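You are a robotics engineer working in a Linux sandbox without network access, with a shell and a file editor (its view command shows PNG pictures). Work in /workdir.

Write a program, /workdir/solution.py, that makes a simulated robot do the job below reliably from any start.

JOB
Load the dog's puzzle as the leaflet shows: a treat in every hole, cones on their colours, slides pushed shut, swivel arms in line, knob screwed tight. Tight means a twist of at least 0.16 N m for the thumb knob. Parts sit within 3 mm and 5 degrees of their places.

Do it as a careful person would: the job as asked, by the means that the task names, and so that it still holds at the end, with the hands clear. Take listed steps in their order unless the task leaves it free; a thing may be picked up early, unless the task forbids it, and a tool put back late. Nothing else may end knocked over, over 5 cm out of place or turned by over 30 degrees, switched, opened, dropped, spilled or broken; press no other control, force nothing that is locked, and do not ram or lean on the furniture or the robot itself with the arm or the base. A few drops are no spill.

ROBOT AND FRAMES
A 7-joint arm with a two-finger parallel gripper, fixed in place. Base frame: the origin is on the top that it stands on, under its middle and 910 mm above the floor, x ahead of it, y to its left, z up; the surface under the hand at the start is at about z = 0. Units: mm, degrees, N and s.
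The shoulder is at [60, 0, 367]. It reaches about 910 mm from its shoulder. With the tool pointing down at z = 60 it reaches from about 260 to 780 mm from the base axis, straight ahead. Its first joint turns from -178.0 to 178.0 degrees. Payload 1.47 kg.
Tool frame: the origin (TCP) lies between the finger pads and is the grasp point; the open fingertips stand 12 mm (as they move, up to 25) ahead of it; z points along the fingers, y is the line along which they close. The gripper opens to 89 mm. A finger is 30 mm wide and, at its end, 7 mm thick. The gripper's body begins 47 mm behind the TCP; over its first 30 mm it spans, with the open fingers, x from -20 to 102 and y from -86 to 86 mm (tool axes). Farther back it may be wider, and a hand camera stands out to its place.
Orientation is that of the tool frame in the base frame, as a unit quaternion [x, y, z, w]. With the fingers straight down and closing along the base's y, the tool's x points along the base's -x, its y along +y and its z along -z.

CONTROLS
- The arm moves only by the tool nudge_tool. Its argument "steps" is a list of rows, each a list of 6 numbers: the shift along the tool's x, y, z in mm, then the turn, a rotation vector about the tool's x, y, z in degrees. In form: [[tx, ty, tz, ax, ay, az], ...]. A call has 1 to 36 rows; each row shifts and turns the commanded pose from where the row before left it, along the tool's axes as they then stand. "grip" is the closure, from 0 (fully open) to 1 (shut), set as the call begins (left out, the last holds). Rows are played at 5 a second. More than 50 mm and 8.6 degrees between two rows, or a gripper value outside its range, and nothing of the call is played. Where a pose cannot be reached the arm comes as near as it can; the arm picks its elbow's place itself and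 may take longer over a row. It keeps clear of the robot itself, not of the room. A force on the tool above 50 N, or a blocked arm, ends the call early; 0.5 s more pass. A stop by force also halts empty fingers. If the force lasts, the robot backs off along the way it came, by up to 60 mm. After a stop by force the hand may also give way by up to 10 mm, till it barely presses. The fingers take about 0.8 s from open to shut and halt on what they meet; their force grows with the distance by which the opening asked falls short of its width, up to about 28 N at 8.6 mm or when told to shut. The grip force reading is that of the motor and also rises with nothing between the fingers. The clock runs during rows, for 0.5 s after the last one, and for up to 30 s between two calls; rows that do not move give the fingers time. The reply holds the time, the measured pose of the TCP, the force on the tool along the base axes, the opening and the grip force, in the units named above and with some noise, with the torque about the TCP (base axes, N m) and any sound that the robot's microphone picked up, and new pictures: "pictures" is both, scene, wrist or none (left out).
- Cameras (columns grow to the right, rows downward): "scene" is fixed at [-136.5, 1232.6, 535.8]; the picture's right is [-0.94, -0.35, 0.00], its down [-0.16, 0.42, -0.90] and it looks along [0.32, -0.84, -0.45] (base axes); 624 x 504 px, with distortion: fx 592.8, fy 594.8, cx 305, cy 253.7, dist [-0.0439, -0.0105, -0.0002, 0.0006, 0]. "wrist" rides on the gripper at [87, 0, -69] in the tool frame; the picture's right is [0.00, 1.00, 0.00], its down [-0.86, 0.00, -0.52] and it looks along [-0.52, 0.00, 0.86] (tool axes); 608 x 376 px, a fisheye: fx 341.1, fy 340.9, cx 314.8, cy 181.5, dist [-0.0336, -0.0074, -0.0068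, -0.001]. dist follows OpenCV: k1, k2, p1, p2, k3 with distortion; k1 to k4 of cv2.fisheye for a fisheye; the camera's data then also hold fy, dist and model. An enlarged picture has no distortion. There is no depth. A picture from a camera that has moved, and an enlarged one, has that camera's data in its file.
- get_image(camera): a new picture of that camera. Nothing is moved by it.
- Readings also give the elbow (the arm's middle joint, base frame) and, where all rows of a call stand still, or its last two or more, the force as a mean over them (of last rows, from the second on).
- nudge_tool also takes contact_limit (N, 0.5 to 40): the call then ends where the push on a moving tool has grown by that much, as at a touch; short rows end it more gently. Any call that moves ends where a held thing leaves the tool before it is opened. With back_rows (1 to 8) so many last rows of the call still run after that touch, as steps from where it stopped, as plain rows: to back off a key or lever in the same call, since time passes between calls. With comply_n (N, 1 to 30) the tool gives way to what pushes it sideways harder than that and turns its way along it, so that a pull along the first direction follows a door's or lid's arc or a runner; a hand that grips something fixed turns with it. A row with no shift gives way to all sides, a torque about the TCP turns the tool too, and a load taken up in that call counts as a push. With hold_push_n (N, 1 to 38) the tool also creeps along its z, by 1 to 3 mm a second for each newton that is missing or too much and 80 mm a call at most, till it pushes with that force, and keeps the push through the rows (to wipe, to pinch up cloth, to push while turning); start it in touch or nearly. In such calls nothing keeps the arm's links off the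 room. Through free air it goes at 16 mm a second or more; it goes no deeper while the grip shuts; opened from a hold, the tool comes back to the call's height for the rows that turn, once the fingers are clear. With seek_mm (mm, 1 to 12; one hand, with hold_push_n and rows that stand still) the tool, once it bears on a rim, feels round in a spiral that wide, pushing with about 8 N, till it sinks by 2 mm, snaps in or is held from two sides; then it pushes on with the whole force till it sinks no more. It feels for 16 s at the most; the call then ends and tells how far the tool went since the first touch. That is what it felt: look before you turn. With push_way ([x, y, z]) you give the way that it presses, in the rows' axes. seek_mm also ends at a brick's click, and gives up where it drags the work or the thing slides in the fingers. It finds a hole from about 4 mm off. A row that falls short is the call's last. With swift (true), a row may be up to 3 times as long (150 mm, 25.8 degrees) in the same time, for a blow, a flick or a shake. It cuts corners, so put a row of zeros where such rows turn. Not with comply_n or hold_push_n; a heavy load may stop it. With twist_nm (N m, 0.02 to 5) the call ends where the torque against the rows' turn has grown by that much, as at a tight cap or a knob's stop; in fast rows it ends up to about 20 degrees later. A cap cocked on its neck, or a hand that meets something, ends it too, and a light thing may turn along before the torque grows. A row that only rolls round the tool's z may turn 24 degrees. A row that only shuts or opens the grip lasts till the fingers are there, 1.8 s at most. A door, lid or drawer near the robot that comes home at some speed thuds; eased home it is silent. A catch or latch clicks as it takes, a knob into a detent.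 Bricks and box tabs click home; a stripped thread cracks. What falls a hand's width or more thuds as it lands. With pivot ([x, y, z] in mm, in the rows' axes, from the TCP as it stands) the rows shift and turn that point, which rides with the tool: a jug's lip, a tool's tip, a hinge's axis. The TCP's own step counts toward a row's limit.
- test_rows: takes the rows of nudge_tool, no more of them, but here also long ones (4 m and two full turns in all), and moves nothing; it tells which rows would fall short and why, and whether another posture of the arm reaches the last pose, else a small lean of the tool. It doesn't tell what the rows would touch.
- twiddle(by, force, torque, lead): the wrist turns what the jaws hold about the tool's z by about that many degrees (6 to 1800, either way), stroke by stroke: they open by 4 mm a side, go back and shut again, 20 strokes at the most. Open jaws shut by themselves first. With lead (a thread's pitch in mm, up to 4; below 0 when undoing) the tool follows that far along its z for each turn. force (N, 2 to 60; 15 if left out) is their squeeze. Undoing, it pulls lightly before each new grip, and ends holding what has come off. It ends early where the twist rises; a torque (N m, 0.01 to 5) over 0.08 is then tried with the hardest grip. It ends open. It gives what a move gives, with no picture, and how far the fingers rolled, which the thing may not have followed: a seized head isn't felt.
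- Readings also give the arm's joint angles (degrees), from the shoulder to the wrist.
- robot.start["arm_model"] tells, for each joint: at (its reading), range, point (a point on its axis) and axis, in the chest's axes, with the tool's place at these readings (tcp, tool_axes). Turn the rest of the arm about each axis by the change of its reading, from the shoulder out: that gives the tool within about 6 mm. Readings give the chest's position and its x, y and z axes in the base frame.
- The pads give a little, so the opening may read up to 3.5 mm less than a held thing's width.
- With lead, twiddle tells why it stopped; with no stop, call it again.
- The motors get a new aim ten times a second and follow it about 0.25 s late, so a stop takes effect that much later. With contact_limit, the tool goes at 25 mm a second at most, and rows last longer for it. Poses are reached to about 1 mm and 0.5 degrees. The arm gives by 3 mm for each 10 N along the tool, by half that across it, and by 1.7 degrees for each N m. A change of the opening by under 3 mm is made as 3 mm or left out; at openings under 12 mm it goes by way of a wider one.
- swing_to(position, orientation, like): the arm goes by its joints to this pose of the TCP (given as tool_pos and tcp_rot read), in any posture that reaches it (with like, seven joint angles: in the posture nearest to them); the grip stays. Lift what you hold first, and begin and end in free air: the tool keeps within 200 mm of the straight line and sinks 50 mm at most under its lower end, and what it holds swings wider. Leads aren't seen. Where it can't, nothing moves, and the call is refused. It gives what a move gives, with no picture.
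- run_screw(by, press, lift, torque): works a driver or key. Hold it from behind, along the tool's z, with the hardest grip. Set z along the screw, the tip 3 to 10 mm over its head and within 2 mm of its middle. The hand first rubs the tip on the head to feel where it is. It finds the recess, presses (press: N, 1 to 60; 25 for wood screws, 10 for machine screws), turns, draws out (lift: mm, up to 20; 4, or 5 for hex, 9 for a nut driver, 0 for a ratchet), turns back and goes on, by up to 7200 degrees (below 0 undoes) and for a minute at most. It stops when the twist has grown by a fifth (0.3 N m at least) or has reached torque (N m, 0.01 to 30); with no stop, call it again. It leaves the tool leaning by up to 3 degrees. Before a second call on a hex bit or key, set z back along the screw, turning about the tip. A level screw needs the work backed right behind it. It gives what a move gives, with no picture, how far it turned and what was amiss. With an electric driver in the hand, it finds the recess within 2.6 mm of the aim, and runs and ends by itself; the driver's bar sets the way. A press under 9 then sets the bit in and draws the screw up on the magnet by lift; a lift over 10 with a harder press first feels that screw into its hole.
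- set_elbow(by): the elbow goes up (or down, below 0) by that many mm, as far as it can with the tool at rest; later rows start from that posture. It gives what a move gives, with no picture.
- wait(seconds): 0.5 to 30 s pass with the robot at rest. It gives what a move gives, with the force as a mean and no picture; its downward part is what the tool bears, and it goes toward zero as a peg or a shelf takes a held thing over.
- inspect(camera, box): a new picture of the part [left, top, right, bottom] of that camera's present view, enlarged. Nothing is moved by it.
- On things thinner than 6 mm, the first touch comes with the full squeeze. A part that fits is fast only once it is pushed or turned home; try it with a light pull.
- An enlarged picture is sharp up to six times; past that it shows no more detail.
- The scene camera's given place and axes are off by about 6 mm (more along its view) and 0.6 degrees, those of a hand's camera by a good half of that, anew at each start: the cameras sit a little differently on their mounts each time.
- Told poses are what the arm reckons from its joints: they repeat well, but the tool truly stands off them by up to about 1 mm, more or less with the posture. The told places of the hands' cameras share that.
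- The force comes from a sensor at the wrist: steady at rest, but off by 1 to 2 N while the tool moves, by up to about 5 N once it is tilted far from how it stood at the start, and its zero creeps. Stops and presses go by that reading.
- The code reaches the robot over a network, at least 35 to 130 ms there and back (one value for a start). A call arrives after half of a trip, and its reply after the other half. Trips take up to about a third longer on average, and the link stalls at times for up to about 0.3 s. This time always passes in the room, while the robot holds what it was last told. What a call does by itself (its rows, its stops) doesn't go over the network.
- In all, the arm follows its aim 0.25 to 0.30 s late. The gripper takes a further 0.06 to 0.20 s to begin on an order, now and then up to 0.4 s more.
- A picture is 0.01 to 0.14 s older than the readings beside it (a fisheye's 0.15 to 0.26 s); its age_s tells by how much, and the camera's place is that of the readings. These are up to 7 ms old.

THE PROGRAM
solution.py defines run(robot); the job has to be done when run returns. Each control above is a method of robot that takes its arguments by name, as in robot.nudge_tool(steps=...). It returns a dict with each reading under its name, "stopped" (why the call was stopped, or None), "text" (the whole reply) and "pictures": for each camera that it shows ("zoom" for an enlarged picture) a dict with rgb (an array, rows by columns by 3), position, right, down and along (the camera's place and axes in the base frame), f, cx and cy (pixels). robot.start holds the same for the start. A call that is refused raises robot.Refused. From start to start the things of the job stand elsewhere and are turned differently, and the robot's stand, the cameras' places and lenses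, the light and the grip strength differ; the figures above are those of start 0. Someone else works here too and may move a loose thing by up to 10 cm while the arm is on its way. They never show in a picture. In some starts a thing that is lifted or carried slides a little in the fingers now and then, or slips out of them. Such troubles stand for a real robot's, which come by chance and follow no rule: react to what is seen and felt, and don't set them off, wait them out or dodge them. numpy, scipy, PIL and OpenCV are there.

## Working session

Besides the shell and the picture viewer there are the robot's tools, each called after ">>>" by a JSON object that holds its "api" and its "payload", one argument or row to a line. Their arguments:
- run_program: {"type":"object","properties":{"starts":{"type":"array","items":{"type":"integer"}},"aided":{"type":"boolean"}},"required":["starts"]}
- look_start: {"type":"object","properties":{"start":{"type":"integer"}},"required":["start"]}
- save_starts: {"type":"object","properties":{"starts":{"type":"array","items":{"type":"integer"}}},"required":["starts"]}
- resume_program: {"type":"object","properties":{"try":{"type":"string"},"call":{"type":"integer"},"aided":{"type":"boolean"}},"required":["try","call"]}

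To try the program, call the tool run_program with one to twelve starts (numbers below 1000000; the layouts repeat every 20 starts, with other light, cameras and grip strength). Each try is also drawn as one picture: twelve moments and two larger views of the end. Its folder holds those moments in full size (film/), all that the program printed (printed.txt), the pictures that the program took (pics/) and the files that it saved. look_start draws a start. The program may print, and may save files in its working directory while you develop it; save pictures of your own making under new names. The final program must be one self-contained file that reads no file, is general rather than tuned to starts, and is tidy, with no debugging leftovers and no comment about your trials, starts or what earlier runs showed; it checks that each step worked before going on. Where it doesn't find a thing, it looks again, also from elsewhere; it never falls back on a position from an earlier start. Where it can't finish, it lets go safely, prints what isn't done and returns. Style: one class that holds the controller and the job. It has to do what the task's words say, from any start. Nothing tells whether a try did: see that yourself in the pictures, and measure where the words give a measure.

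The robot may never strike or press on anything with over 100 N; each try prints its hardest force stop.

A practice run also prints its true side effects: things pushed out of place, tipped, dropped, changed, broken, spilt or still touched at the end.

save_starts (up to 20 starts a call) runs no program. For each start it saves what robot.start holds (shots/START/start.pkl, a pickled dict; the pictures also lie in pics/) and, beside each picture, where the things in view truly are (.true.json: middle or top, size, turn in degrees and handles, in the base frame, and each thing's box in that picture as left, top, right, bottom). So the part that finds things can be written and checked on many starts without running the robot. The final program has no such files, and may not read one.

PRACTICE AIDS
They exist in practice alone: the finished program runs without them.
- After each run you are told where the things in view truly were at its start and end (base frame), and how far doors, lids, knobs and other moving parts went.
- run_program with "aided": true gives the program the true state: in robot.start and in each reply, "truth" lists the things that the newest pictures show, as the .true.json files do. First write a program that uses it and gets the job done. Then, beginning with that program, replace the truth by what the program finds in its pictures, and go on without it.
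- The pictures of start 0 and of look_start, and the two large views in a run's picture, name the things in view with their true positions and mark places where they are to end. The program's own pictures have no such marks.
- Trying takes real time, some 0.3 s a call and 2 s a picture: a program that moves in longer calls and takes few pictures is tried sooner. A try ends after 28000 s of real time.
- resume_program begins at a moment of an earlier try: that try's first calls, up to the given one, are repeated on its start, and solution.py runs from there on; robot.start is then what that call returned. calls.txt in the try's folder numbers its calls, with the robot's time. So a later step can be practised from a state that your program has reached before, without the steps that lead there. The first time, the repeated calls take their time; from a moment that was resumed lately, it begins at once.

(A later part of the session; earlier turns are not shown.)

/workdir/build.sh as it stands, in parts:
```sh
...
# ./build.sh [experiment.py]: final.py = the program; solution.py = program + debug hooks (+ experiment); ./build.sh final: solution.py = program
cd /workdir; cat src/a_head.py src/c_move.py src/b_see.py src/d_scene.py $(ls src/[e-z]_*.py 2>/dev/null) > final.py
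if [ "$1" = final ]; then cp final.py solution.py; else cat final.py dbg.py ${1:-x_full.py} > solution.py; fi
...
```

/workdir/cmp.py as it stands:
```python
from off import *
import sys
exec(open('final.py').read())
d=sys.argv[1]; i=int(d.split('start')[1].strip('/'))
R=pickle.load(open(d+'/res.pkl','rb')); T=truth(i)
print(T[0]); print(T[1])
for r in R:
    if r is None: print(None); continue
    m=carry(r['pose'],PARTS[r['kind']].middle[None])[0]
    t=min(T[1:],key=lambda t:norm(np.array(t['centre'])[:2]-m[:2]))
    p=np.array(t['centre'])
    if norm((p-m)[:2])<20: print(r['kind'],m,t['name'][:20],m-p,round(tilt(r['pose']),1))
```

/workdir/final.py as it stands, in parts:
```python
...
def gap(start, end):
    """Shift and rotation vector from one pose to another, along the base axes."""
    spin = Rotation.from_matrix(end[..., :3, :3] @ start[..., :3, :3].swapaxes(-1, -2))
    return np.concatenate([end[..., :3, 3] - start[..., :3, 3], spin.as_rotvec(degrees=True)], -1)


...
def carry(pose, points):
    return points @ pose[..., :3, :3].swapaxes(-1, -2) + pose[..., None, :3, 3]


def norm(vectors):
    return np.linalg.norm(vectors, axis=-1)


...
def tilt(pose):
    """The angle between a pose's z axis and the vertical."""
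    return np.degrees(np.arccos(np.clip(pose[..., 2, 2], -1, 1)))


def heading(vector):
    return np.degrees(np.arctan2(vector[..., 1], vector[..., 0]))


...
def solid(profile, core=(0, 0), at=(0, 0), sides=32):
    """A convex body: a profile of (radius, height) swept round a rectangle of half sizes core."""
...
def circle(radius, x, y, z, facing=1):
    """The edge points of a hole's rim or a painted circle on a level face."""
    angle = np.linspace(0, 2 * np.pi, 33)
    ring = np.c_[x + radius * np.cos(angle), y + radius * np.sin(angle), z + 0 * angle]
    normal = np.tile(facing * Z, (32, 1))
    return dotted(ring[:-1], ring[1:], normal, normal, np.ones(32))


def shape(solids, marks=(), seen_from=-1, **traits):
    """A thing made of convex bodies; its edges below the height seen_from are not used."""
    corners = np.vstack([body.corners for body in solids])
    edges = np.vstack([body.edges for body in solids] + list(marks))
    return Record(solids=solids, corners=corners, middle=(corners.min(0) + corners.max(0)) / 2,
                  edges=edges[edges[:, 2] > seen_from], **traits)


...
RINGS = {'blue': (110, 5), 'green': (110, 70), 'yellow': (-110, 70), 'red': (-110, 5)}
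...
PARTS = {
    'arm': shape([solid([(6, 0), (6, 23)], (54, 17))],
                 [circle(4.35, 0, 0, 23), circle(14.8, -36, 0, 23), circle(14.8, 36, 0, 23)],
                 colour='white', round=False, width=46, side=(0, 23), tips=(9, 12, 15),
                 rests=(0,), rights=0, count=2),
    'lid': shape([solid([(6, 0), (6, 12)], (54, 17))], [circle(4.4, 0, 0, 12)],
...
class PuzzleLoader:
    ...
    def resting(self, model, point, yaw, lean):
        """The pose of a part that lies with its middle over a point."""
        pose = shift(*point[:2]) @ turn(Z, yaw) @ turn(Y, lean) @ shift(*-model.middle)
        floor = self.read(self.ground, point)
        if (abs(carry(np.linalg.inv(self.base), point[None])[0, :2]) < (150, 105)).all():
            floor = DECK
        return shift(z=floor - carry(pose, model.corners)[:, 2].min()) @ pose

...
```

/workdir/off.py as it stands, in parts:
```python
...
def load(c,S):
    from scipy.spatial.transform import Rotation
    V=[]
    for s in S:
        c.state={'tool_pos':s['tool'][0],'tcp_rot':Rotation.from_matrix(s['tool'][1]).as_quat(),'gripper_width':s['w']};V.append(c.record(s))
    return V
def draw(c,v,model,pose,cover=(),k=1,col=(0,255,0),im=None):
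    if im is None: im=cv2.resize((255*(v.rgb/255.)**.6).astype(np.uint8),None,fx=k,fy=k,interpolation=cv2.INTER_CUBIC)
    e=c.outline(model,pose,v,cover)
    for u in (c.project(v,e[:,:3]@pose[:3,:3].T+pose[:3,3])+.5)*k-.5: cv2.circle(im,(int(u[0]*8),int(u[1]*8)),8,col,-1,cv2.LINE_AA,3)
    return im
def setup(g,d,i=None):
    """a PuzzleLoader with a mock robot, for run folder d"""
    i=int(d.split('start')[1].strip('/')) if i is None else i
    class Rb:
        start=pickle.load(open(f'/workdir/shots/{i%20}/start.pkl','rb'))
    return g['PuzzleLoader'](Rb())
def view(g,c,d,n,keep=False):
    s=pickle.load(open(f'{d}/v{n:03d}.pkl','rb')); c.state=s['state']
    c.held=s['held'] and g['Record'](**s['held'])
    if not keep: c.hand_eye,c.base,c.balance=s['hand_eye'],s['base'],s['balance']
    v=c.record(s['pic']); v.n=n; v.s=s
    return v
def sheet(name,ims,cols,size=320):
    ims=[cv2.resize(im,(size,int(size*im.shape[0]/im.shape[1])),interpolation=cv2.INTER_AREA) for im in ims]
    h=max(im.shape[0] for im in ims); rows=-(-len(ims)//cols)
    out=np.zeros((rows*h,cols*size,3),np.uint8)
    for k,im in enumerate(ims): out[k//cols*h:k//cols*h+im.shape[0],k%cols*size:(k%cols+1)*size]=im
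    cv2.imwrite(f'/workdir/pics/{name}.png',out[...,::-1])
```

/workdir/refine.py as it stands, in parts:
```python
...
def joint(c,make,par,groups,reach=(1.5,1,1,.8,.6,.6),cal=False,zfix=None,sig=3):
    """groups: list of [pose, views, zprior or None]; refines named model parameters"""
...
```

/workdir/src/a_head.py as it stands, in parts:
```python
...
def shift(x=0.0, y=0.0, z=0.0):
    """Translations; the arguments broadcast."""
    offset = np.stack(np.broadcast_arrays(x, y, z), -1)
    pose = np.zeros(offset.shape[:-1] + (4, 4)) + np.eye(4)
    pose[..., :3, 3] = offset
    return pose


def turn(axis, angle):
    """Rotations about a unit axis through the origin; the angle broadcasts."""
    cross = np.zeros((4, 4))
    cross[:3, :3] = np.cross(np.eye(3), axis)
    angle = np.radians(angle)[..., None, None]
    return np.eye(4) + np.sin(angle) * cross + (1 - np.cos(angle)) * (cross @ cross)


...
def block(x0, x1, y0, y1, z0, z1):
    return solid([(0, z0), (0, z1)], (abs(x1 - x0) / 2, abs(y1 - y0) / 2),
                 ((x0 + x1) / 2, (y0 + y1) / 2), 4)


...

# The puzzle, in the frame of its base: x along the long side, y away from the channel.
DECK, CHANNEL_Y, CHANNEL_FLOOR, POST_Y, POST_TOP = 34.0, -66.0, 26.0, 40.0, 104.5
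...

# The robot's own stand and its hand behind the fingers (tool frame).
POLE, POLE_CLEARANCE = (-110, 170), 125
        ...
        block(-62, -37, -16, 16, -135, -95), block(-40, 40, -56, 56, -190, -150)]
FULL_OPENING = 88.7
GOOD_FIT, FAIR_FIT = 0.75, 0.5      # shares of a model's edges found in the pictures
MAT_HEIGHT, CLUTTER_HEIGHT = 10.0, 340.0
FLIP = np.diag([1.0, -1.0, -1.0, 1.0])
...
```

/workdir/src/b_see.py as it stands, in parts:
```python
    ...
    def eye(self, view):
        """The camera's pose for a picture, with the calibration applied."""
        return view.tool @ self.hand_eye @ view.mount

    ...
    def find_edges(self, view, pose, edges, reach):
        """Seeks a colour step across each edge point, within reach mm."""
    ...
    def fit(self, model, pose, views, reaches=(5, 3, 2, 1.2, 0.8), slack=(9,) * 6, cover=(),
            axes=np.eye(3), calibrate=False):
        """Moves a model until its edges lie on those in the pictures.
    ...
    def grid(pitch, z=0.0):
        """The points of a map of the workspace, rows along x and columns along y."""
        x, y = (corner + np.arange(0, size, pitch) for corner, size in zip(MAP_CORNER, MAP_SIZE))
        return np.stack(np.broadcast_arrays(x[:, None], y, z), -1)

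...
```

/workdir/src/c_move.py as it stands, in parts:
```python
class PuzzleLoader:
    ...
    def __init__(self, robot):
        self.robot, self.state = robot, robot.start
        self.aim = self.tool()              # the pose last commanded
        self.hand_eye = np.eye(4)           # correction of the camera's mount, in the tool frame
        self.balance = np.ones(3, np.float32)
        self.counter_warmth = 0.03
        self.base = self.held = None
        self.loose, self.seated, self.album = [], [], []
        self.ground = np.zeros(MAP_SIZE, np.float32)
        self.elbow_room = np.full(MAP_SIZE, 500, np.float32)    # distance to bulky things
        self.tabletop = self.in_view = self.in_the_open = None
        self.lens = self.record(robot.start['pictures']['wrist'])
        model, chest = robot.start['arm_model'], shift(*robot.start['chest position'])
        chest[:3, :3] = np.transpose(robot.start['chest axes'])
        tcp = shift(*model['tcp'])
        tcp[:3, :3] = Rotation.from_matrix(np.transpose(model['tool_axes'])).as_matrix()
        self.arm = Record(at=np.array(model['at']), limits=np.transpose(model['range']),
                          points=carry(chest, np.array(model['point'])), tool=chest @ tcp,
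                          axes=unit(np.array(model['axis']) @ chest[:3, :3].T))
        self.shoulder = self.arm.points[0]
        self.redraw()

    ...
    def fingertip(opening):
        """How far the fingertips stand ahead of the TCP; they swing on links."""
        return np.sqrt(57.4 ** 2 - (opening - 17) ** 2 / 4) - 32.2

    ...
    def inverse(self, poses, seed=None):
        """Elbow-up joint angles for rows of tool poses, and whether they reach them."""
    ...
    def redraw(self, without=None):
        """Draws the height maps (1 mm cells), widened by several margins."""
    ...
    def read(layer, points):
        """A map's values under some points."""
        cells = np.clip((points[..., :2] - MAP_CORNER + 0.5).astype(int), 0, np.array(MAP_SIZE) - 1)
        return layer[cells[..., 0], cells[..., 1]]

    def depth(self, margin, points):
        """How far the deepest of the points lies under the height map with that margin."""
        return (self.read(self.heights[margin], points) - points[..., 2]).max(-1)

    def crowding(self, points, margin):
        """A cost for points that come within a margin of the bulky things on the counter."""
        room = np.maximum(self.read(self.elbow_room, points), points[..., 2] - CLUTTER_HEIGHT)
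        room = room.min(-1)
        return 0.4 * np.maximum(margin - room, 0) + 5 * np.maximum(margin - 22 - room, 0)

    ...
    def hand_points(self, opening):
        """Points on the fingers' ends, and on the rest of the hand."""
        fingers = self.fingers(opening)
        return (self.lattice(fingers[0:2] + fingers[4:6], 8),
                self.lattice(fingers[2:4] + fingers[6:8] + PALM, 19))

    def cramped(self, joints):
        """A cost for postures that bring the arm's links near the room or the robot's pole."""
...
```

View /workdir/pics/a.png

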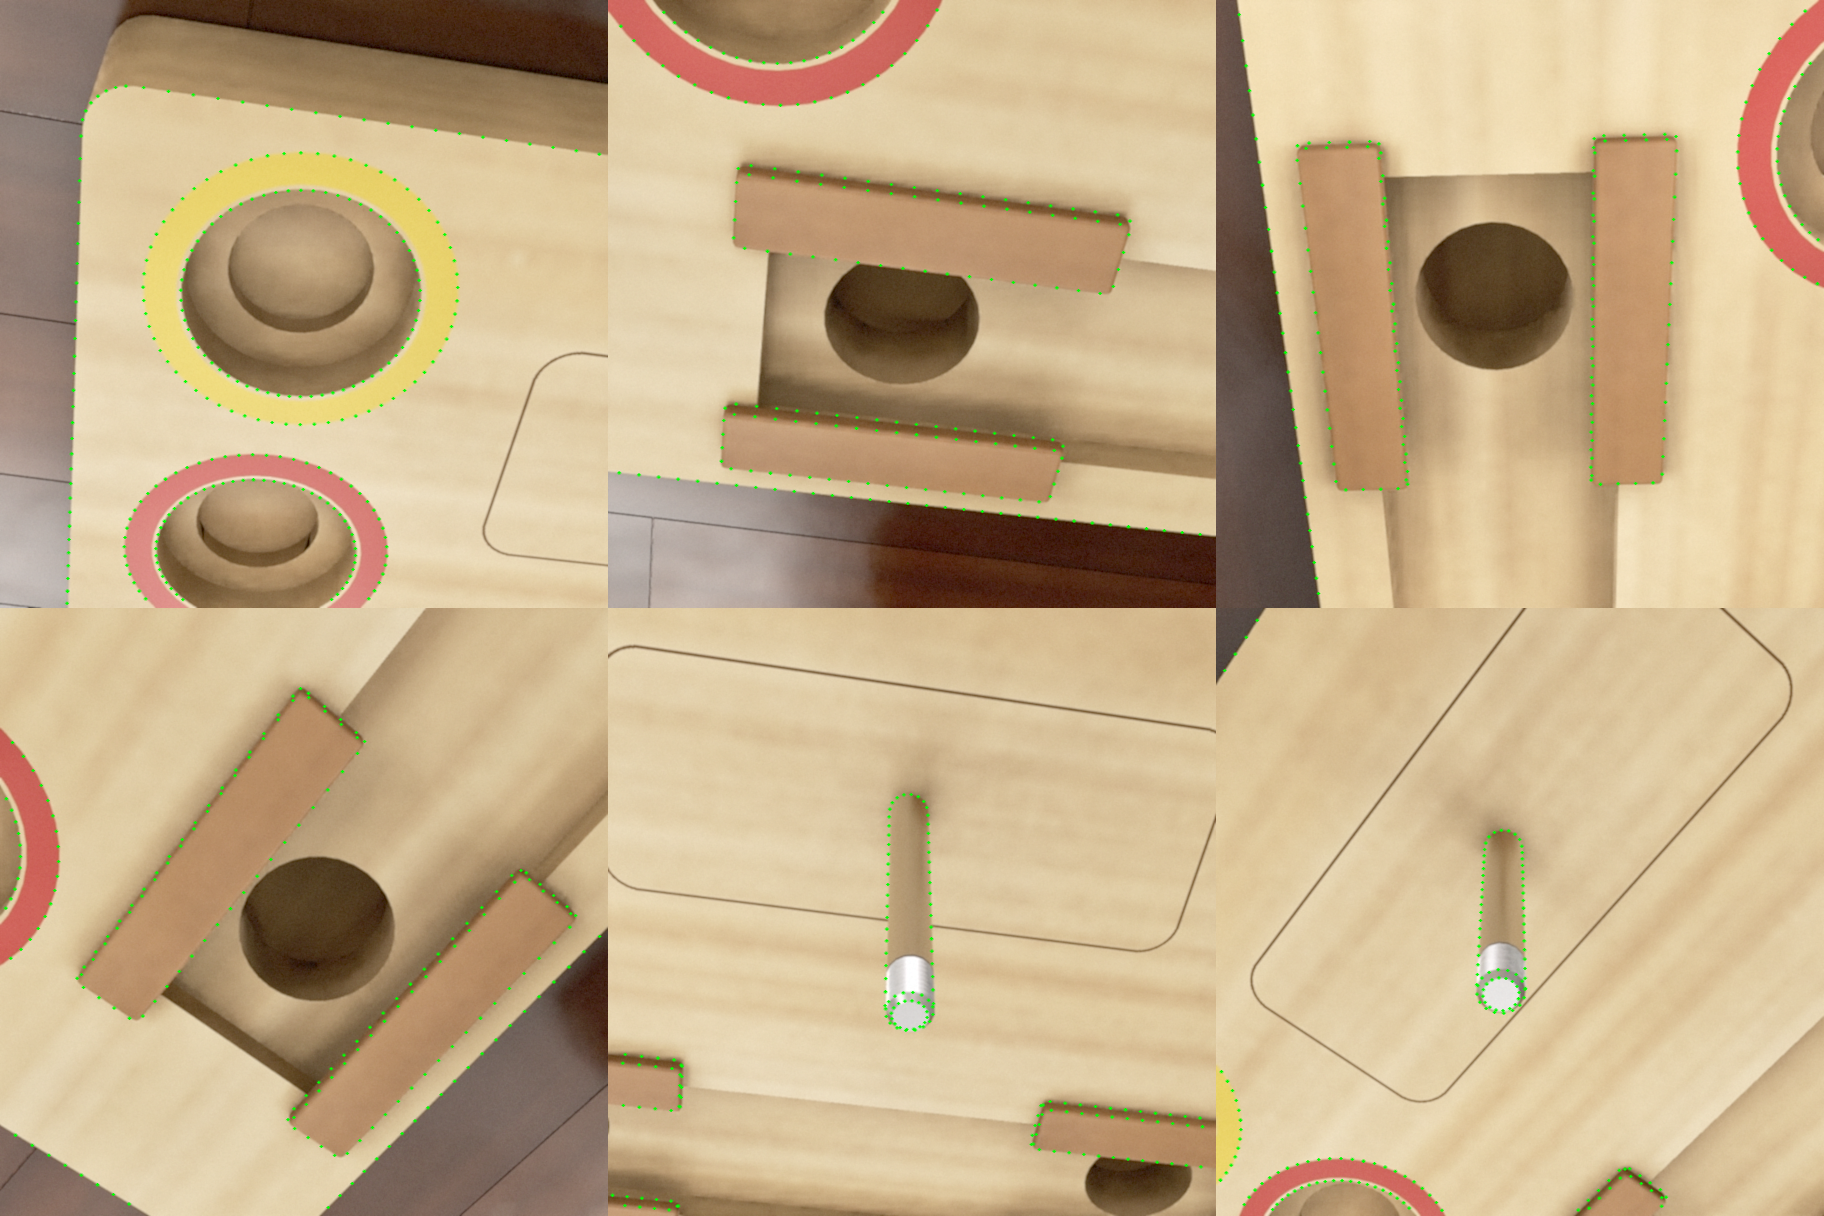

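```bash
cd /workdir && cat > t5.py <<'E'
from refine import *
c.hand_eye,b=pickle.load(open('he6b.pkl','rb'))
g=[[b,V[:16],0]]
m=joint(c,base,dict(cr=8,pt=104.2,ch=1,l0=45,l1=111.8,i0=18.15,i1=31.9,lh=3.3,ro=28.4,wr=21.65),g,(1.5,1,1,.8,.8),cal=True)
print(g[0][0][:3,3],heading(g[0][0][:,0]),gap(np.eye(4),c.hand_eye));pickle.dump((c.hand_eye,g[0][0]),open('he6c.pkl','wb'))
def groups(kinds,extra,near):
    out=[]
    for r in R:
        if r['kind'] in kinds:
            vs=[view(G,c,d,n,True) for n in r['views']];p=r['pose']
            if norm(p[:2,3]-near)<12: vs+=[V[k] for k in extra]
            out.append([p,vs,None if tilt(p)>5 else 10*round(p[2,3]/10)])
    return out
ims=[]
def show(m,g,n=2):
    for p,vs,_ in g[:1]: ims.extend(draw(c,v,m,p) for v in vs[-n:])
def cone(r0=20,h0=1,r=21,r1=21,h1=28,r2=15.5,h2=38,r3=4.75,h3=48): return shape([solid([(r0,0),(r,h0),(r1,h1),(r2,h2),(r3,h3),(.2,50)])])
g=groups(RINGS,(30,31,32),(-2,444));m=joint(c,cone,dict(r0=20,h0=1.5,r=21,r1=21,h1=28,r2=15.5,h2=38,r3=4.75,h3=48),g,(2,2,1.5,1,1,.8,.6,.6,.5));show(m,g[-1:],3);print([x[0][2,3].round(2) for x in g])
def treat(r0=9,h0=2,r=11,h1=14,r1=9,h=16,rd=5): return shape([solid([(r0,0),(r,h0),(r,h1),(r1,h)],sides=24)],[circle(rd,0,0,h)])
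g=groups(['treat'],(27,28,29),(73,369));m=joint(c,treat,dict(r0=9,h0=2,r=11,h1=14,r1=9,h=16,rd=5),g);show(m,[x for x in g if len(x[1])>2]);print([x[0][2,3].round(2) for x in g])
def slide(cr=4,hx=25,hy=23,h=7,r=8,h1=26,r1=6,top=28): return shape([solid([(cr,0),(cr,h)],(hx-cr,hy-cr)),solid([(r,h),(r,h1),(r1,top)])])
g=groups(['slide'],(22,23,24),(476,-272));m=joint(c,slide,dict(cr=4,hx=25,hy=23,h=7,r=8,h1=26,r1=6,top=28),g);show(m,g)
def arm(cr=7,hx=60,hy=23,h=23,rh=4.35,rc=14.8,xc=36): return shape([solid([(cr,0),(cr,h)],(hx-cr,hy-cr))],[circle(rh,0,0,h),circle(rc,xc,0,h),circle(rc,-xc,0,h)])
g=groups(['arm'],(16,17,18),(399,-126));m=joint(c,arm,dict(cr=7,hx=60,hy=23,h=23,rh=4.35,rc=14.8,xc=36),g);show(m,g[::-1])
def lid(cr=7,hx=60,hy=23,h=12,rh=4.4): return shape([solid([(cr,0),(cr,h)],(hx-cr,hy-cr))],[circle(rh,0,0,h)])
g=groups(['lid'],(19,20,21),(297,-264));m=joint(c,lid,dict(cr=7,hx=60,hy=23,h=12,rh=4.4),g);show(m,g,1)
def knob(h0=8,r=14.8,h1=20.3,r1=11.6,h=23.4): return shape([solid([(7,0),(7,h0)]),solid([(r,h0),(r,h1),(r1,h)])])
g=groups(['knob'],(25,26),(114,-272));m=joint(c,knob,dict(h0=8,r=14.8,h1=20.3,r1=11.6,h=23.4),g);show(m,g)
sheet('a',ims,4,450)
E
python t5.py
```

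```text
cr=8.28(0.16) pt=104.10(0.12) ch=1.02(0.06) l0=45.30(0.04) l1=111.90(0.04) i0=18.14(0.02) i1=31.88(0.02) lh=3.26(0.04) ro=28.40(0.01) wr=21.63(0.01) inl 0.76
[313.16 128.26   0.02] -88.54305520621286 [-5.14 -0.29  7.37 -0.4   0.17 -0.14]
r0=19.64(0.19) h0=1.78(0.15) r=20.95(0.03) r1=20.96(0.02) h1=30.20(0.14) r2=10.84(0.24) h2=46.33(0.34) r3=6.30(2.33) h3=49.75(1.76) inl 0.99
[np.float64(0.1), np.float64(10.13), np.float64(10.03), np.float64(-0.23)]
r0=8.66(0.21) h0=2.37(0.10) r=11.00(0.01) h1=14.35(0.09) r1=8.98(0.01) h=16.39(0.08) rd=5.16(0.01) inl 0.98
[np.float64(0.0), np.float64(0.11), np.float64(-0.02), np.float64(-0.07), np.float64(9.93), np.float64(10.06), np.float64(0.07), np.float64(0.03), np.float64(-0.09), np.float64(-0.02)]
cr=4.11(0.09) hx=24.93(0.02) hy=22.93(0.02) h=6.50(0.06) r=7.98(0.02) h1=25.67(0.08) r1=5.98(0.03) top=27.69(0.08) inl 0.95
cr=8.32(0.08) hx=59.96(0.03) hy=23.06(0.02) h=22.75(0.06) rh=4.47(0.03) rc=14.89(0.01) xc=35.91(0.02) inl 0.98
cr=8.27(0.10) hx=59.76(0.04) hy=23.01(0.02) h=11.42(0.08) rh=4.54(0.04) inl 0.94
h0=7.05(0.21) r=14.68(0.02) h1=20.03(0.19) r1=11.74(0.03) h=23.09(0.19) inl 0.93
```

View /workdir/pics/a.png

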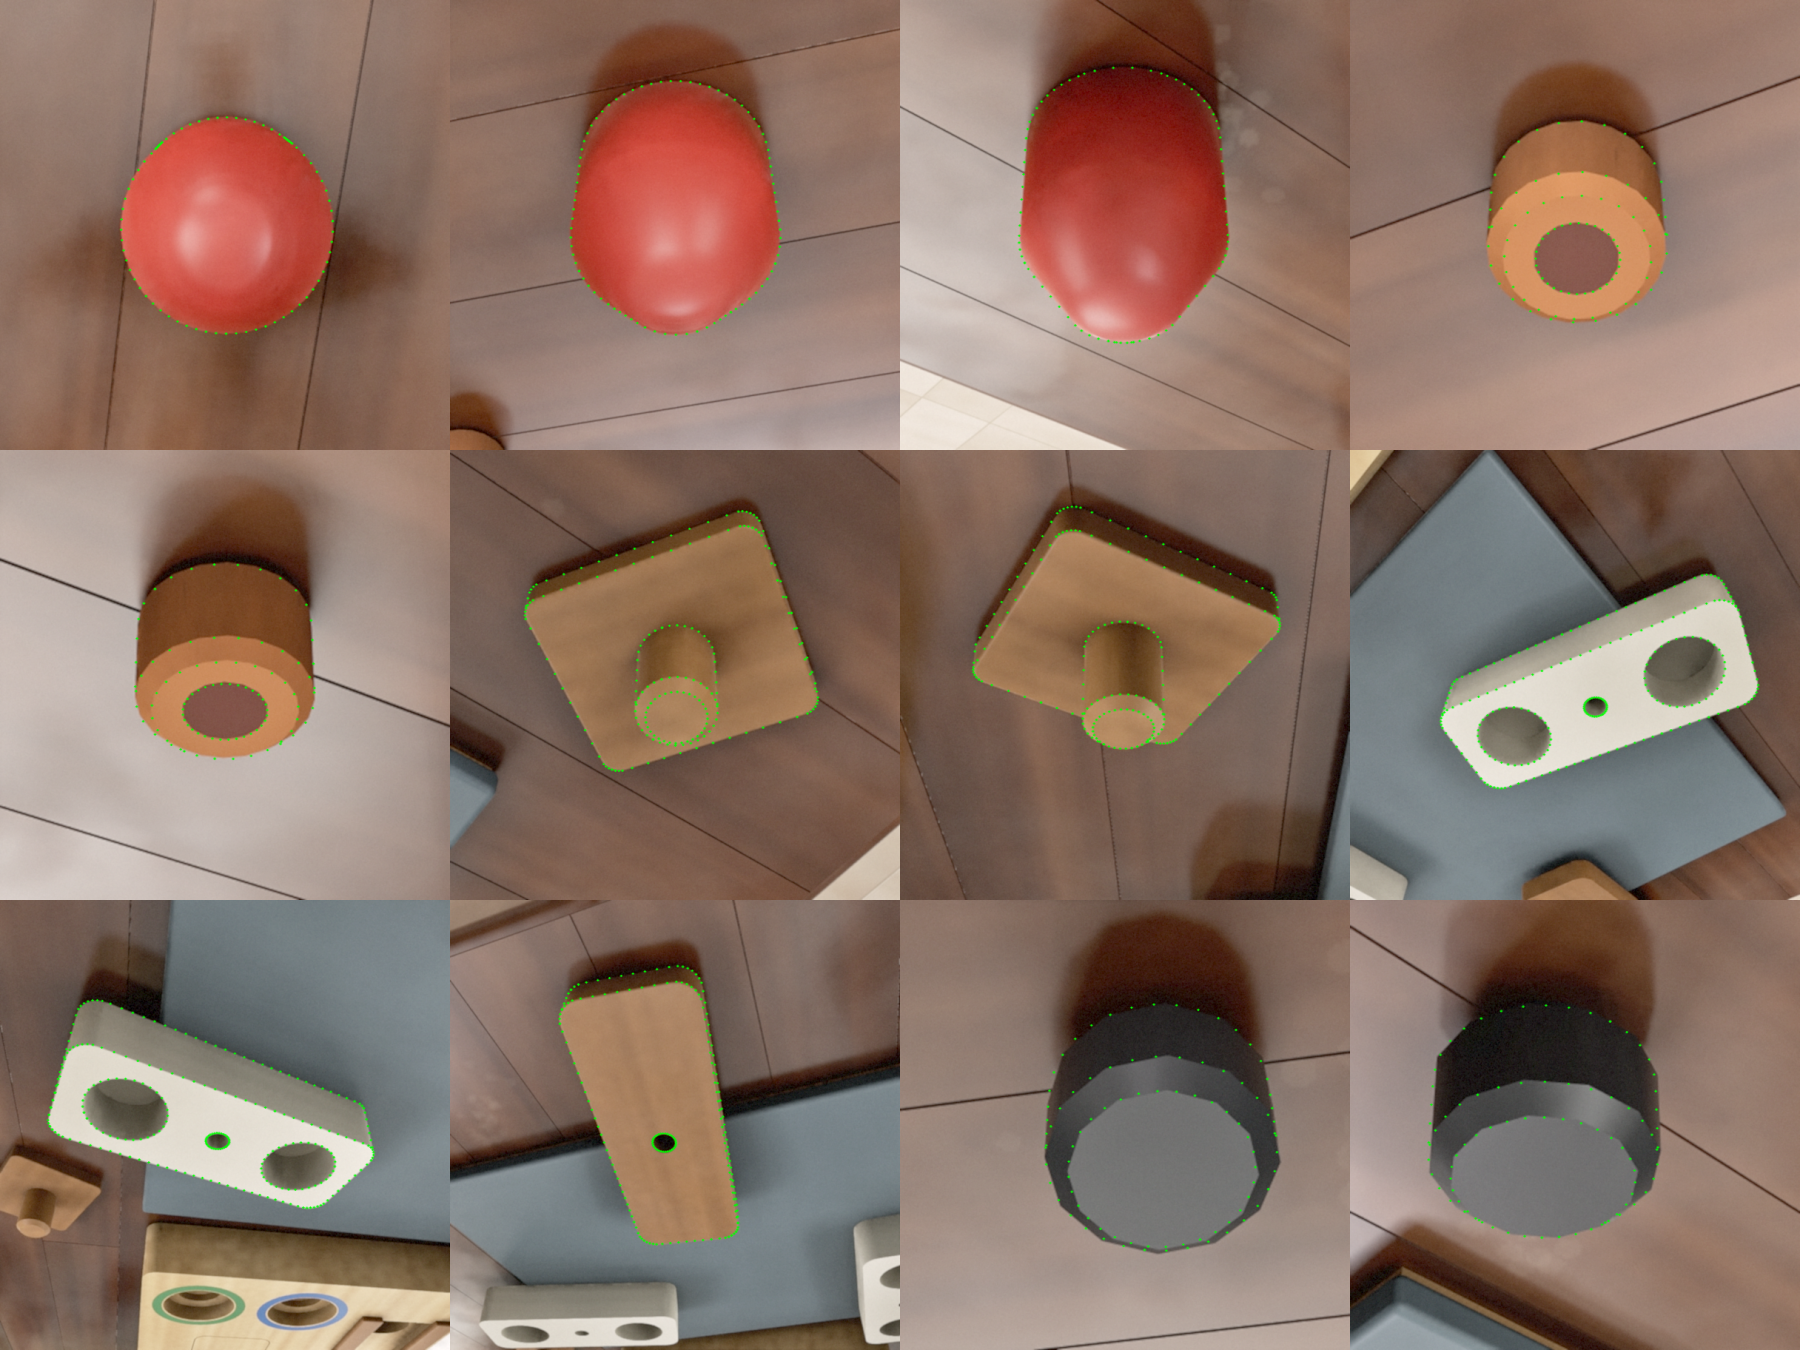

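```bash
cd /workdir && cat > t5.py <<'E'
from refine import *
c.hand_eye,b=pickle.load(open('he6c.pkl','rb'))
# cup depth: far floor edge
for r in R:
    if r['kind']=='arm':
        vs=[view(G,c,d,n,True) for n in r['views']]+([V[k] for k in (16,17,18)] if r['pose'][0,3]>300 else [])
        p,s=c.fit(PARTS['arm'],r['pose'],vs,(2,1,.8))
        for z in np.arange(1,9,.5):
            tot=0
            for v in vs:
                e=np.vstack([circle(14.9,x,0,z) for x in(-36,36)]);eye=carry(np.linalg.inv(p),c.eye(v)[None,:3,3])[0]
                top=e[:,:3]+(eye-e[:,:3])*((23-z)/(eye[2]-z));e=e[np.hypot(abs(top[:,0])-36,top[:,1])<12]
                if len(e)>3: h=c.find_edges(v,p,e,1);tot+=(h.trust*(abs(h.offset)<.2)).sum()
            print(z,round(tot),end='; ')
        print()
print(c.arm.limits)
E
python t5.py; grep -n -i -E "twist|rolled|tool_pos|KNOB" -A0 runs/009_start6/log.txt | cut -c1-220 | tail -22; tail -c 900 runs/009_start6/log.txt
```

```text
1.0 4; 1.5 5; 2.0 4; 2.5 8; 3.0 9; 3.5 10; 4.0 22; 4.5 26; 5.0 26; 5.5 13; 6.0 5; 6.5 6; 7.0 4; 7.5 6; 8.0 8; 8.5 6; 
1.0 4; 1.5 7; 2.0 7; 2.5 13; 3.0 19; 3.5 26; 4.0 46; 4.5 34; 5.0 26; 5.5 17; 6.0 10; 6.5 11; 7.0 16; 7.5 14; 8.0 8; 8.5 9; 
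[[-175. -116. -175.   -3. -175.  -95. -175.]
 [ 175.  118.  175.  181.  175.  178.  175.]]
120:KNOB 170.1 [353.5, 129.4, 170.3]  F [0.4, 0.3, 0.0] T [-0.04, 0.04, 0.0] w 54.3 0.0  []
--
129:tool_pos: [353.0, 128.6, 135.8]
--
141:fingers rolled: 720.0
--
144:tool_pos: [353.2, 128.7, 134.5]
--
156:fingers rolled: 720.0
--
159:tool_pos: [353.0, 128.3, 132.0]
--
171:fingers rolled: 720.0
--
174:tool_pos: [352.6, 128.3, 131.5]
--
186:fingers rolled: 83.0
--
188:stopped: the twist at the wrist rose to the torque asked for

grasp_force: 0.0
joint angles: [11.3, -3.2, 12.6, 159.7, 3.6, 23.2, 19.6]
elbow: [92.1, 17.9, 661.9]
chest position: [0.1, 0.1, 366.9]
chest axes: [[1.0, 0.0, 0.0], [0.0, 1.0, 0.0], [0.0, 0.0, 1.0]]
stops so far: 2, the hardest at 63 N
fingers rolled: 720.0
strokes: 6
t: 354.1
tool_pos: [352.6, 128.3, 131.5]
tcp_rot: [-0.454, 0.891, 0.001, 0.002]
ft_force: [0.4, 0.9, -0.7]
mean force: [0.27, 0.94, -0.68]
wrist_torque: [-0.14, 0.05, -0.01]
gripper_width: 43.9
grasp_force: 0.0
joint angles: [5.1, -3.3, 19.2, 159.9, 3.1, 22.9, 147.3]
elbow: [91.0, 19.9, 662.0]
chest position: [0.1, 0.1, 366.9]
chest axes: [[1.0, 0.0, 0.0], [0.0, 1.0, 0.0], [0.0, 0.0, 1.0]]
stops so far: 2, the hardest at 63 N
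fingers rolled: 83.0
strokes: 3
stopped: the twist at the wrist rose to the torque asked for
  go 355.2 [352.4, 128.7, 211.4] [-0.2  0.4 -0.1] F [0.3, 1.1, -0.6] T [-0.16, 0.04, -0.01] w 43.9 0.1  []
```

```bash
cd /workdir && ls src && grep -n "GAMMA\|dark edges" src/*.py; python - <<'E'
s=open('src/a_head.py').read()
a=s.index("# The puzzle, in the frame of its base"); b=s.index("# The robot's own stand")
new='''def part_model(solids, marks=(), round=True, squeeze=8, spins=(0,), aside=(0, 2.5, 5, 8, 11),
               lowest=-99, rests=(0,), rights=0, count=1, **traits):
    """A part, standing on z = 0, and how it may be held.

    width: between the pads, of which they are asked for squeeze less; side: the heights where
    they can bear; spins: their directions; aside: how far they may be off its axis; lowest: the
    height that they must stay above; rests: the tilts in which it may be found; rights: the tilt
    from which it falls back on its foot; count: how many there are.
    """
    return shape(solids, marks, round=round, squeeze=squeeze, spins=spins, lowest=lowest,
                 aside=np.unique(np.r_[aside, np.negative(aside)]), rests=rests, rights=rights,
                 count=count, **traits)


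def seat_for(kind, name, pose, rim, routes=None, fall=0):
    """A part's place: rim is the top of what it has to pass, fall how far it may be let fall.

    Each of the routes lists the poses through which it is pushed home.
    """
    routes = pose[None, None] if routes is None else routes
    return Record(kind=kind, name=name, pose=pose, rim=rim, routes=routes, fall=fall)


# The puzzle, in the frame of its base: x along the long side, y away from the channel.
DECK, CHANNEL_Y, CHANNEL_FLOOR, POST_Y, POST_TOP = 34.0, -66.0, 26.0, 40.0, 104.2
RINGS = {'blue': (110, 5), 'green': (110, 70), 'yellow': (-110, 70), 'red': (-110, 5)}
BASE = shape(
    [solid([(8.2, 0), (8.2, DECK)], (141.8, 96.8)),
     solid([(4, DECK), (4, POST_TOP - 1), (3, POST_TOP)], at=(0, POST_Y), sides=16)]
    + [block(45.3 * i, 111.9 * i, CHANNEL_Y + 18.15 * j, CHANNEL_Y + 31.9 * j, DECK, DECK + 3.3)
       for i in (-1, 1) for j in (-1, 1)],
    [circle(28.4, x, y, DECK) for x, y in RINGS.values()], seen_from=DECK - 0.1, round=False)
CHANNEL = block(-105, 105, CHANNEL_Y - 23, CHANNEL_Y + 23, 0, CHANNEL_FLOOR)
WELLS = ([solid([(28, DECK - 5), (28, DECK)], at=place, sides=16) for place in RINGS.values()]
         + [solid([(14, 20), (14, CHANNEL_FLOOR)], at=(x, CHANNEL_Y), sides=16) for x in (-80, 80)])
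BASE_TINT = np.array([1.42, 1.0, 0.42])  # of its wood, in linear light

PARTS = {
    'arm': part_model(
        [solid([(8.2, 0), (8.2, 23)], (51.8, 14.8))],
        [circle(4.5, 0, 0, 23), circle(14.9, -36, 0, 23), circle(14.9, 36, 0, 23)],
        colour='white', round=False, width=46, side=(0, 23), aside=(0, 15, 30), count=2),
    'lid': part_model(
        [solid([(8.2, 0), (8.2, 11.8)], (51.7, 14.8))], [circle(4.5, 0, 0, 11.8)],
        colour='brown', round=False, width=46, side=(0, 12), aside=(0, 15, 30)),
    'slide': part_model(
        [solid([(4, 0), (4, 6.8)], (21, 19)), solid([(8, 6.8), (8, 26), (6, 28)])],
        colour='brown', round=False, width=16, side=(7, 26), spins=range(60, 121, 15),
        aside=(0, 4, 8), lowest=9, count=2),
    'treat': part_model(
        [solid([(9, 0), (11, 2), (11, 14), (9, 16)], sides=24)], [circle(5.15, 0, 0, 16)],
        colour='brown', width=22, squeeze=2.5, side=(2, 14), rests=(0, 38, 90), rights=28, count=10),
    'knob': part_model(
        [solid([(7, 0), (7, 7)]), solid([(14.7, 7), (14.7, 20), (11.75, 23)])],
        colour='black', width=29.5, side=(7, 20), rests=(0, 60, 90, 180), rights=8),
    **{colour: part_model(
        [solid([(19.6, 0), (21, 1.6), (21, 30), (11, 46), (6, 50)])], [circle(18.5, 0, 0, 0, -1)],
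        colour=colour, width=42, squeeze=4, side=(2, 30), aside=(0, 4, 8, 12),
        rests=(0, 18, 90, 122), rights=15) for colour in RINGS},
}


def leaflet():
    """The seats, in the order in which the leaflet fills them."""
    sides = (('left', -1), ('right', 1))
    for colour, (x, y) in RINGS.items():
        yield seat_for('treat', f'treat under the {colour} cone', shift(x, y, 18.3), DECK, fall=20)
    for side, sign in sides:
        yield seat_for('treat', f'treat under the {side} slide', shift(sign * 80, CHANNEL_Y, 8),
                       CHANNEL_FLOOR, fall=28)
    for side, sign in sides:
        routes = shift(np.linspace((0, -15, 15), [sign * 80.3] * 3, 4).T, CHANNEL_Y, CHANNEL_FLOOR)
        yield seat_for('slide', f'{side} slide', routes[0, -1], DECK, routes)
    for colour, (x, y) in RINGS.items():
        yield seat_for(colour, f'{colour} cone', shift(x, y, 24), DECK)
    for tier, z in (('lower', DECK), ('upper', DECK + 23)):
        yield seat_for('arm', f'{tier} swivel arm', shift(0, POST_Y, z), POST_TOP)
        for side, sign in sides:
            yield seat_for('treat', f'{side} treat in the {tier} arm',
                           shift(sign * 36, POST_Y, z + 4.7), z + 23, fall=22)
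    yield seat_for('lid', 'lid', shift(0, POST_Y, DECK + 46), POST_TOP)
    yield seat_for('knob', 'knob', shift(0, POST_Y, DECK + 58), POST_TOP,
                   shift(0, POST_Y, POST_TOP - 2)[None, None])


'''
s=s[:a]+new+s[b:]
s=s.replace("""FULL_OPENING = 88.7
""","""FULL_OPENING, PLAY = 88.7, 8.0      # PLAY: how much wider than a part the fingers open
BLOCKED = 1e4                       # the cost of what can't be done
""")
open('src/a_head.py','w').write(s)

s=open('src/c_move.py').read()
s=s.replace("self.loose, self.seated, self.album = [], [], []","self.loose, self.seated = [], []\n        self.balked = []                    # tool poses that proved to be out of reach")
open('src/c_move.py','w').write(s)
E
cat > src/e_plan.py <<'E'

    # ---------------------------------------------------------------- planning grasps

    def grasps(self, model):
        """Tool poses in a part's frame, by orientation and placement, and how poorly they hold."""
        spin, pitch = np.reshape(np.meshgrid(model.spins, np.arange(-130, 131, 10)), (2, -1, 1))
        aside, height = np.reshape(np.meshgrid(model.aside, np.arange(2, model.side[1] + 7, 2)), (2, -1))
        tip = self.fingertip(model.width)
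        holds = turn(Z, spin) @ shift(aside, 0, height) @ turn(Y, pitch) @ FLIP @ shift(z=-tip)
        length = 0
        for x in np.arange(-48, 49, 4) if model.width == 46 else [0]:
            side = shift(x, 0, np.arange(*model.side, 0.5) + 0.25)[:, :3, 3]
            local = carry(np.linalg.inv(holds), side)
            on_pad = (abs(local[..., 0]) < 13) & (local[..., 2] < tip - 1.5)
            length = np.maximum(length, 0.5 * on_pad.sum(-1))
        corner = height - 15 * abs(np.sin(np.radians(pitch)))
        return holds, (30 / (length + 0.01) + abs(aside) / 4
                       + BLOCKED * ((length < 3.5) | (corner < model.lowest)))

    def hand_strain(self, poses, model, fall):
        """Costs for rows of tool poses round a part, and how far each has to be raised."""
        ends, rest = self.hand_points(model.width + PLAY)
        ends[:, 2] += self.fingertip(model.width) - self.fingertip(model.width + PLAY)
        ends = carry(poses, ends)
        sunk = self.depth(2, ends) + 1.5
        lift = np.clip(sunk, 0, fall)
        clear = sunk <= fall
        ends, rest = (points + lift[clear, None, None] * Z
                      for points in (ends[clear], carry(poses[clear], rest)))
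        cost = np.full(len(poses), BLOCKED)
        cost[clear] = (lift[clear] + np.clip(self.depth(6, ends) + 3.5, 0, 8)
                       + BLOCKED * (self.depth(6, rest) > -2)
                       + 2 * np.clip(self.depth(12, rest) + 8, 0, 15)
                       + 0.2 * np.clip(self.depth(22, rest) + 20, 0, 30)
                       + self.crowding(np.concatenate([ends[:, ::7], rest], 1), 30))
        return cost, lift

    def arm_strain(self, poses):
        """Costs for rows of tool poses that the arm has to come down to."""
        joints, reached = self.inverse(poses)
        reached &= self.inverse(shift(z=45) @ poses, joints)[1]
        margin = np.minimum(joints - self.arm.limits[0], self.arm.limits[1] - joints).min(1)
        cost = (self.cramped(joints) + np.maximum(18 - margin, 0) + abs(joints[:, 6]) / 200
                + np.maximum(abs(joints[:, 4]) - 60, 0) / 5)
        for pose in self.balked:
            way = gap(pose, poses)
            cost += 50 * ((norm(way[:, :3]) < 40) & (norm(way[:, 3:]) < 18))
        return cost + BLOCKED * ~reached

    def strain(self, places, holds, wanted, model, steepest, fall=0):
        """Costs and lifts, by orientation, placement and place, of holding a part at some places.

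        Only the wanted holds are weighed, and only with the tool tilted by steepest at most.
        """
        poses = places @ holds[:, :, None]
        lean = tilt(poses @ FLIP)
        live = wanted[..., None] & (lean <= steepest)
        cost, lift = np.full(live.shape, BLOCKED), np.zeros(live.shape)
        cells = np.argwhere(live)
        for first in range(0, len(cells), 1000):
            chunk = tuple(cells[first:first + 1000].T)
            cost[chunk], lift[chunk] = self.hand_strain(poses[chunk], model, fall)
        cost += (lean / 10) ** 2
        way, place = np.nonzero(cost.min(1) < BLOCKED)
        if len(way):
            best = way, cost.argmin(1)[way, place], place
            cost[way, :, place] += self.arm_strain(shift(z=lift[best]) @ poses[best])[:, None]
        return cost, lift

    @staticmethod
    def spins(model):
        """The turns about its axis that leave a part as it was."""
        return turn(Z, np.arange(0, 360, 15 if model.round else 180))

    def target(self, seat):
        """All the ways in which a part may take its seat."""
        routes = self.base @ seat.routes[:, None] @ self.spins(PARTS[seat.kind])[:, None]
        return Record(routes=np.vstack(routes), cost=0, fall=seat.fall, coaxial=seat.kind == 'knob')

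    def spare_target(self, model, pose):
        """Poses on free, level spots in which a part can be left for a better grasp."""
        points = self.grid(20).reshape(-1, 3)
        points = points[abs(norm((points - self.shoulder)[:, :2]) - 440) < 110]
        points[:, 2] = self.read(self.ground, points)
        cost = norm(points - pose[:3, 3]) / 100 + self.crowding(points[:, None], 170)
        for radius, penalty in ((0, BLOCKED), (22, BLOCKED), (45, 200), (70, 20), (100, 4)):
            ring = points[:, None] + turn(Z, np.arange(0, 360, 15))[:, :3, 0] * radius
            uneven = self.read(self.heights[12], ring) != points[:, 2:]
            uneven |= self.read(self.ground, ring) != points[:, 2:]
            cost += penalty * (uneven | (self.read(self.tabletop, ring) == 0)).any(1)
        leans = {0: 0, model.rights: 8}
        leans.update({lean: 20 + lean / 5 for lean in model.rests if 80 < lean < tilt(pose) + 10})
        places, costs = [], []
        for _ in range(2):
            spot, spot_cost = points[cost.argmin()], cost.min()
            cost += 500 * (norm(points - spot) < 150)
            for lean, lean_cost in leans.items():
                poses = np.array([self.resting(model, spot, yaw, lean) for yaw in range(0, 360, 30)])
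                later = np.zeros(len(poses))
                if lean > 80:           # it must lie so that it can be stood up next
                    hold = (shift(z=model.side[1]) @ turn(Y, 50 - lean) @ turn(Z, 180) @ FLIP
                            @ shift(z=-self.fingertip(model.width)))
                    later = self.arm_strain(poses @ hold) + self.crowding(
                        carry(poses @ hold, self.hand_points(model.width)[1]), 40)
                places += [poses, poses @ turn(Z, 180)]
                costs += [later + spot_cost + lean_cost] * 2
        return Record(routes=np.vstack(places)[:, None], cost=np.concatenate(costs),
                      fall=2 * model.round, coaxial=False)

    def put_strain(self, target, holds, wanted, model, steepest):
        """Costs and lifts, by orientation, placement and route, of bringing a part to a target."""
        if target.coaxial:
            wanted = wanted & (norm(np.linalg.inv(holds)[..., :2, 3]) < 1.5)
            steepest = 2.5
        costs, lifts = zip(*(self.strain(places, holds, wanted, model, steepest, target.fall)
                             for places in target.routes.swapaxes(0, 1)))
        return np.max(costs, 0) + target.cost, lifts[0]

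    def plan(self, part, seat):
        """The grasp that takes a part best to its seat, or else to a spare spot; None if none does."""
        model = PARTS[part.kind]
        holds, slackness = self.grasps(model)
        spins = self.spins(model)
        self.redraw(part)
        best = Record(cost=400, hold=None)
        for steepest, direct, enough in ((22, True, 40), (66, True, 90), (66, False, 0)):
            if direct:
                picks, _ = self.strain(part.pose @ spins, holds, slackness < BLOCKED, model, steepest)
            target = self.target(seat) if direct else self.spare_target(model, part.pose)
            cost = slackness + picks.min(2)
            puts, _ = self.put_strain(target, holds, cost < best.cost, model, steepest)
            cost += puts.min(2) + (0 if direct else 50)
            index = np.unravel_index(cost.argmin(), cost.shape)
            if cost[index] < best.cost:
                best = Record(cost=cost[index], hold=holds[index], direct=direct,
                              spin=spins[picks[index].argmin()])
            if best.cost < enough:
                break
        self.redraw()
        return None if best.hold is None else best

    def best_put(self, target):
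        """The best route and lift for the part as it is held, or None if there is none."""
        hold = np.linalg.inv(self.held.offset)
        cost, lift = self.put_strain(target, hold[None, None], np.ones((1, 1), bool),
                                     PARTS[self.held.kind], 70)
        cost = cost[0, 0] + norm(gap(self.aim, target.routes[:, 0] @ hold)[:, 3:]) / 40
        index = cost.argmin()
        return None if cost[index] > 400 else shift(z=lift[0, 0, index]) @ target.routes[index]
E
```

```text
a_head.py
b_see.py
c_move.py
d_scene.py
src/b_see.py:147:        profile /= 2 * np.sqrt(profile.mean(1, keepdims=True))     # so that dark edges count too
```

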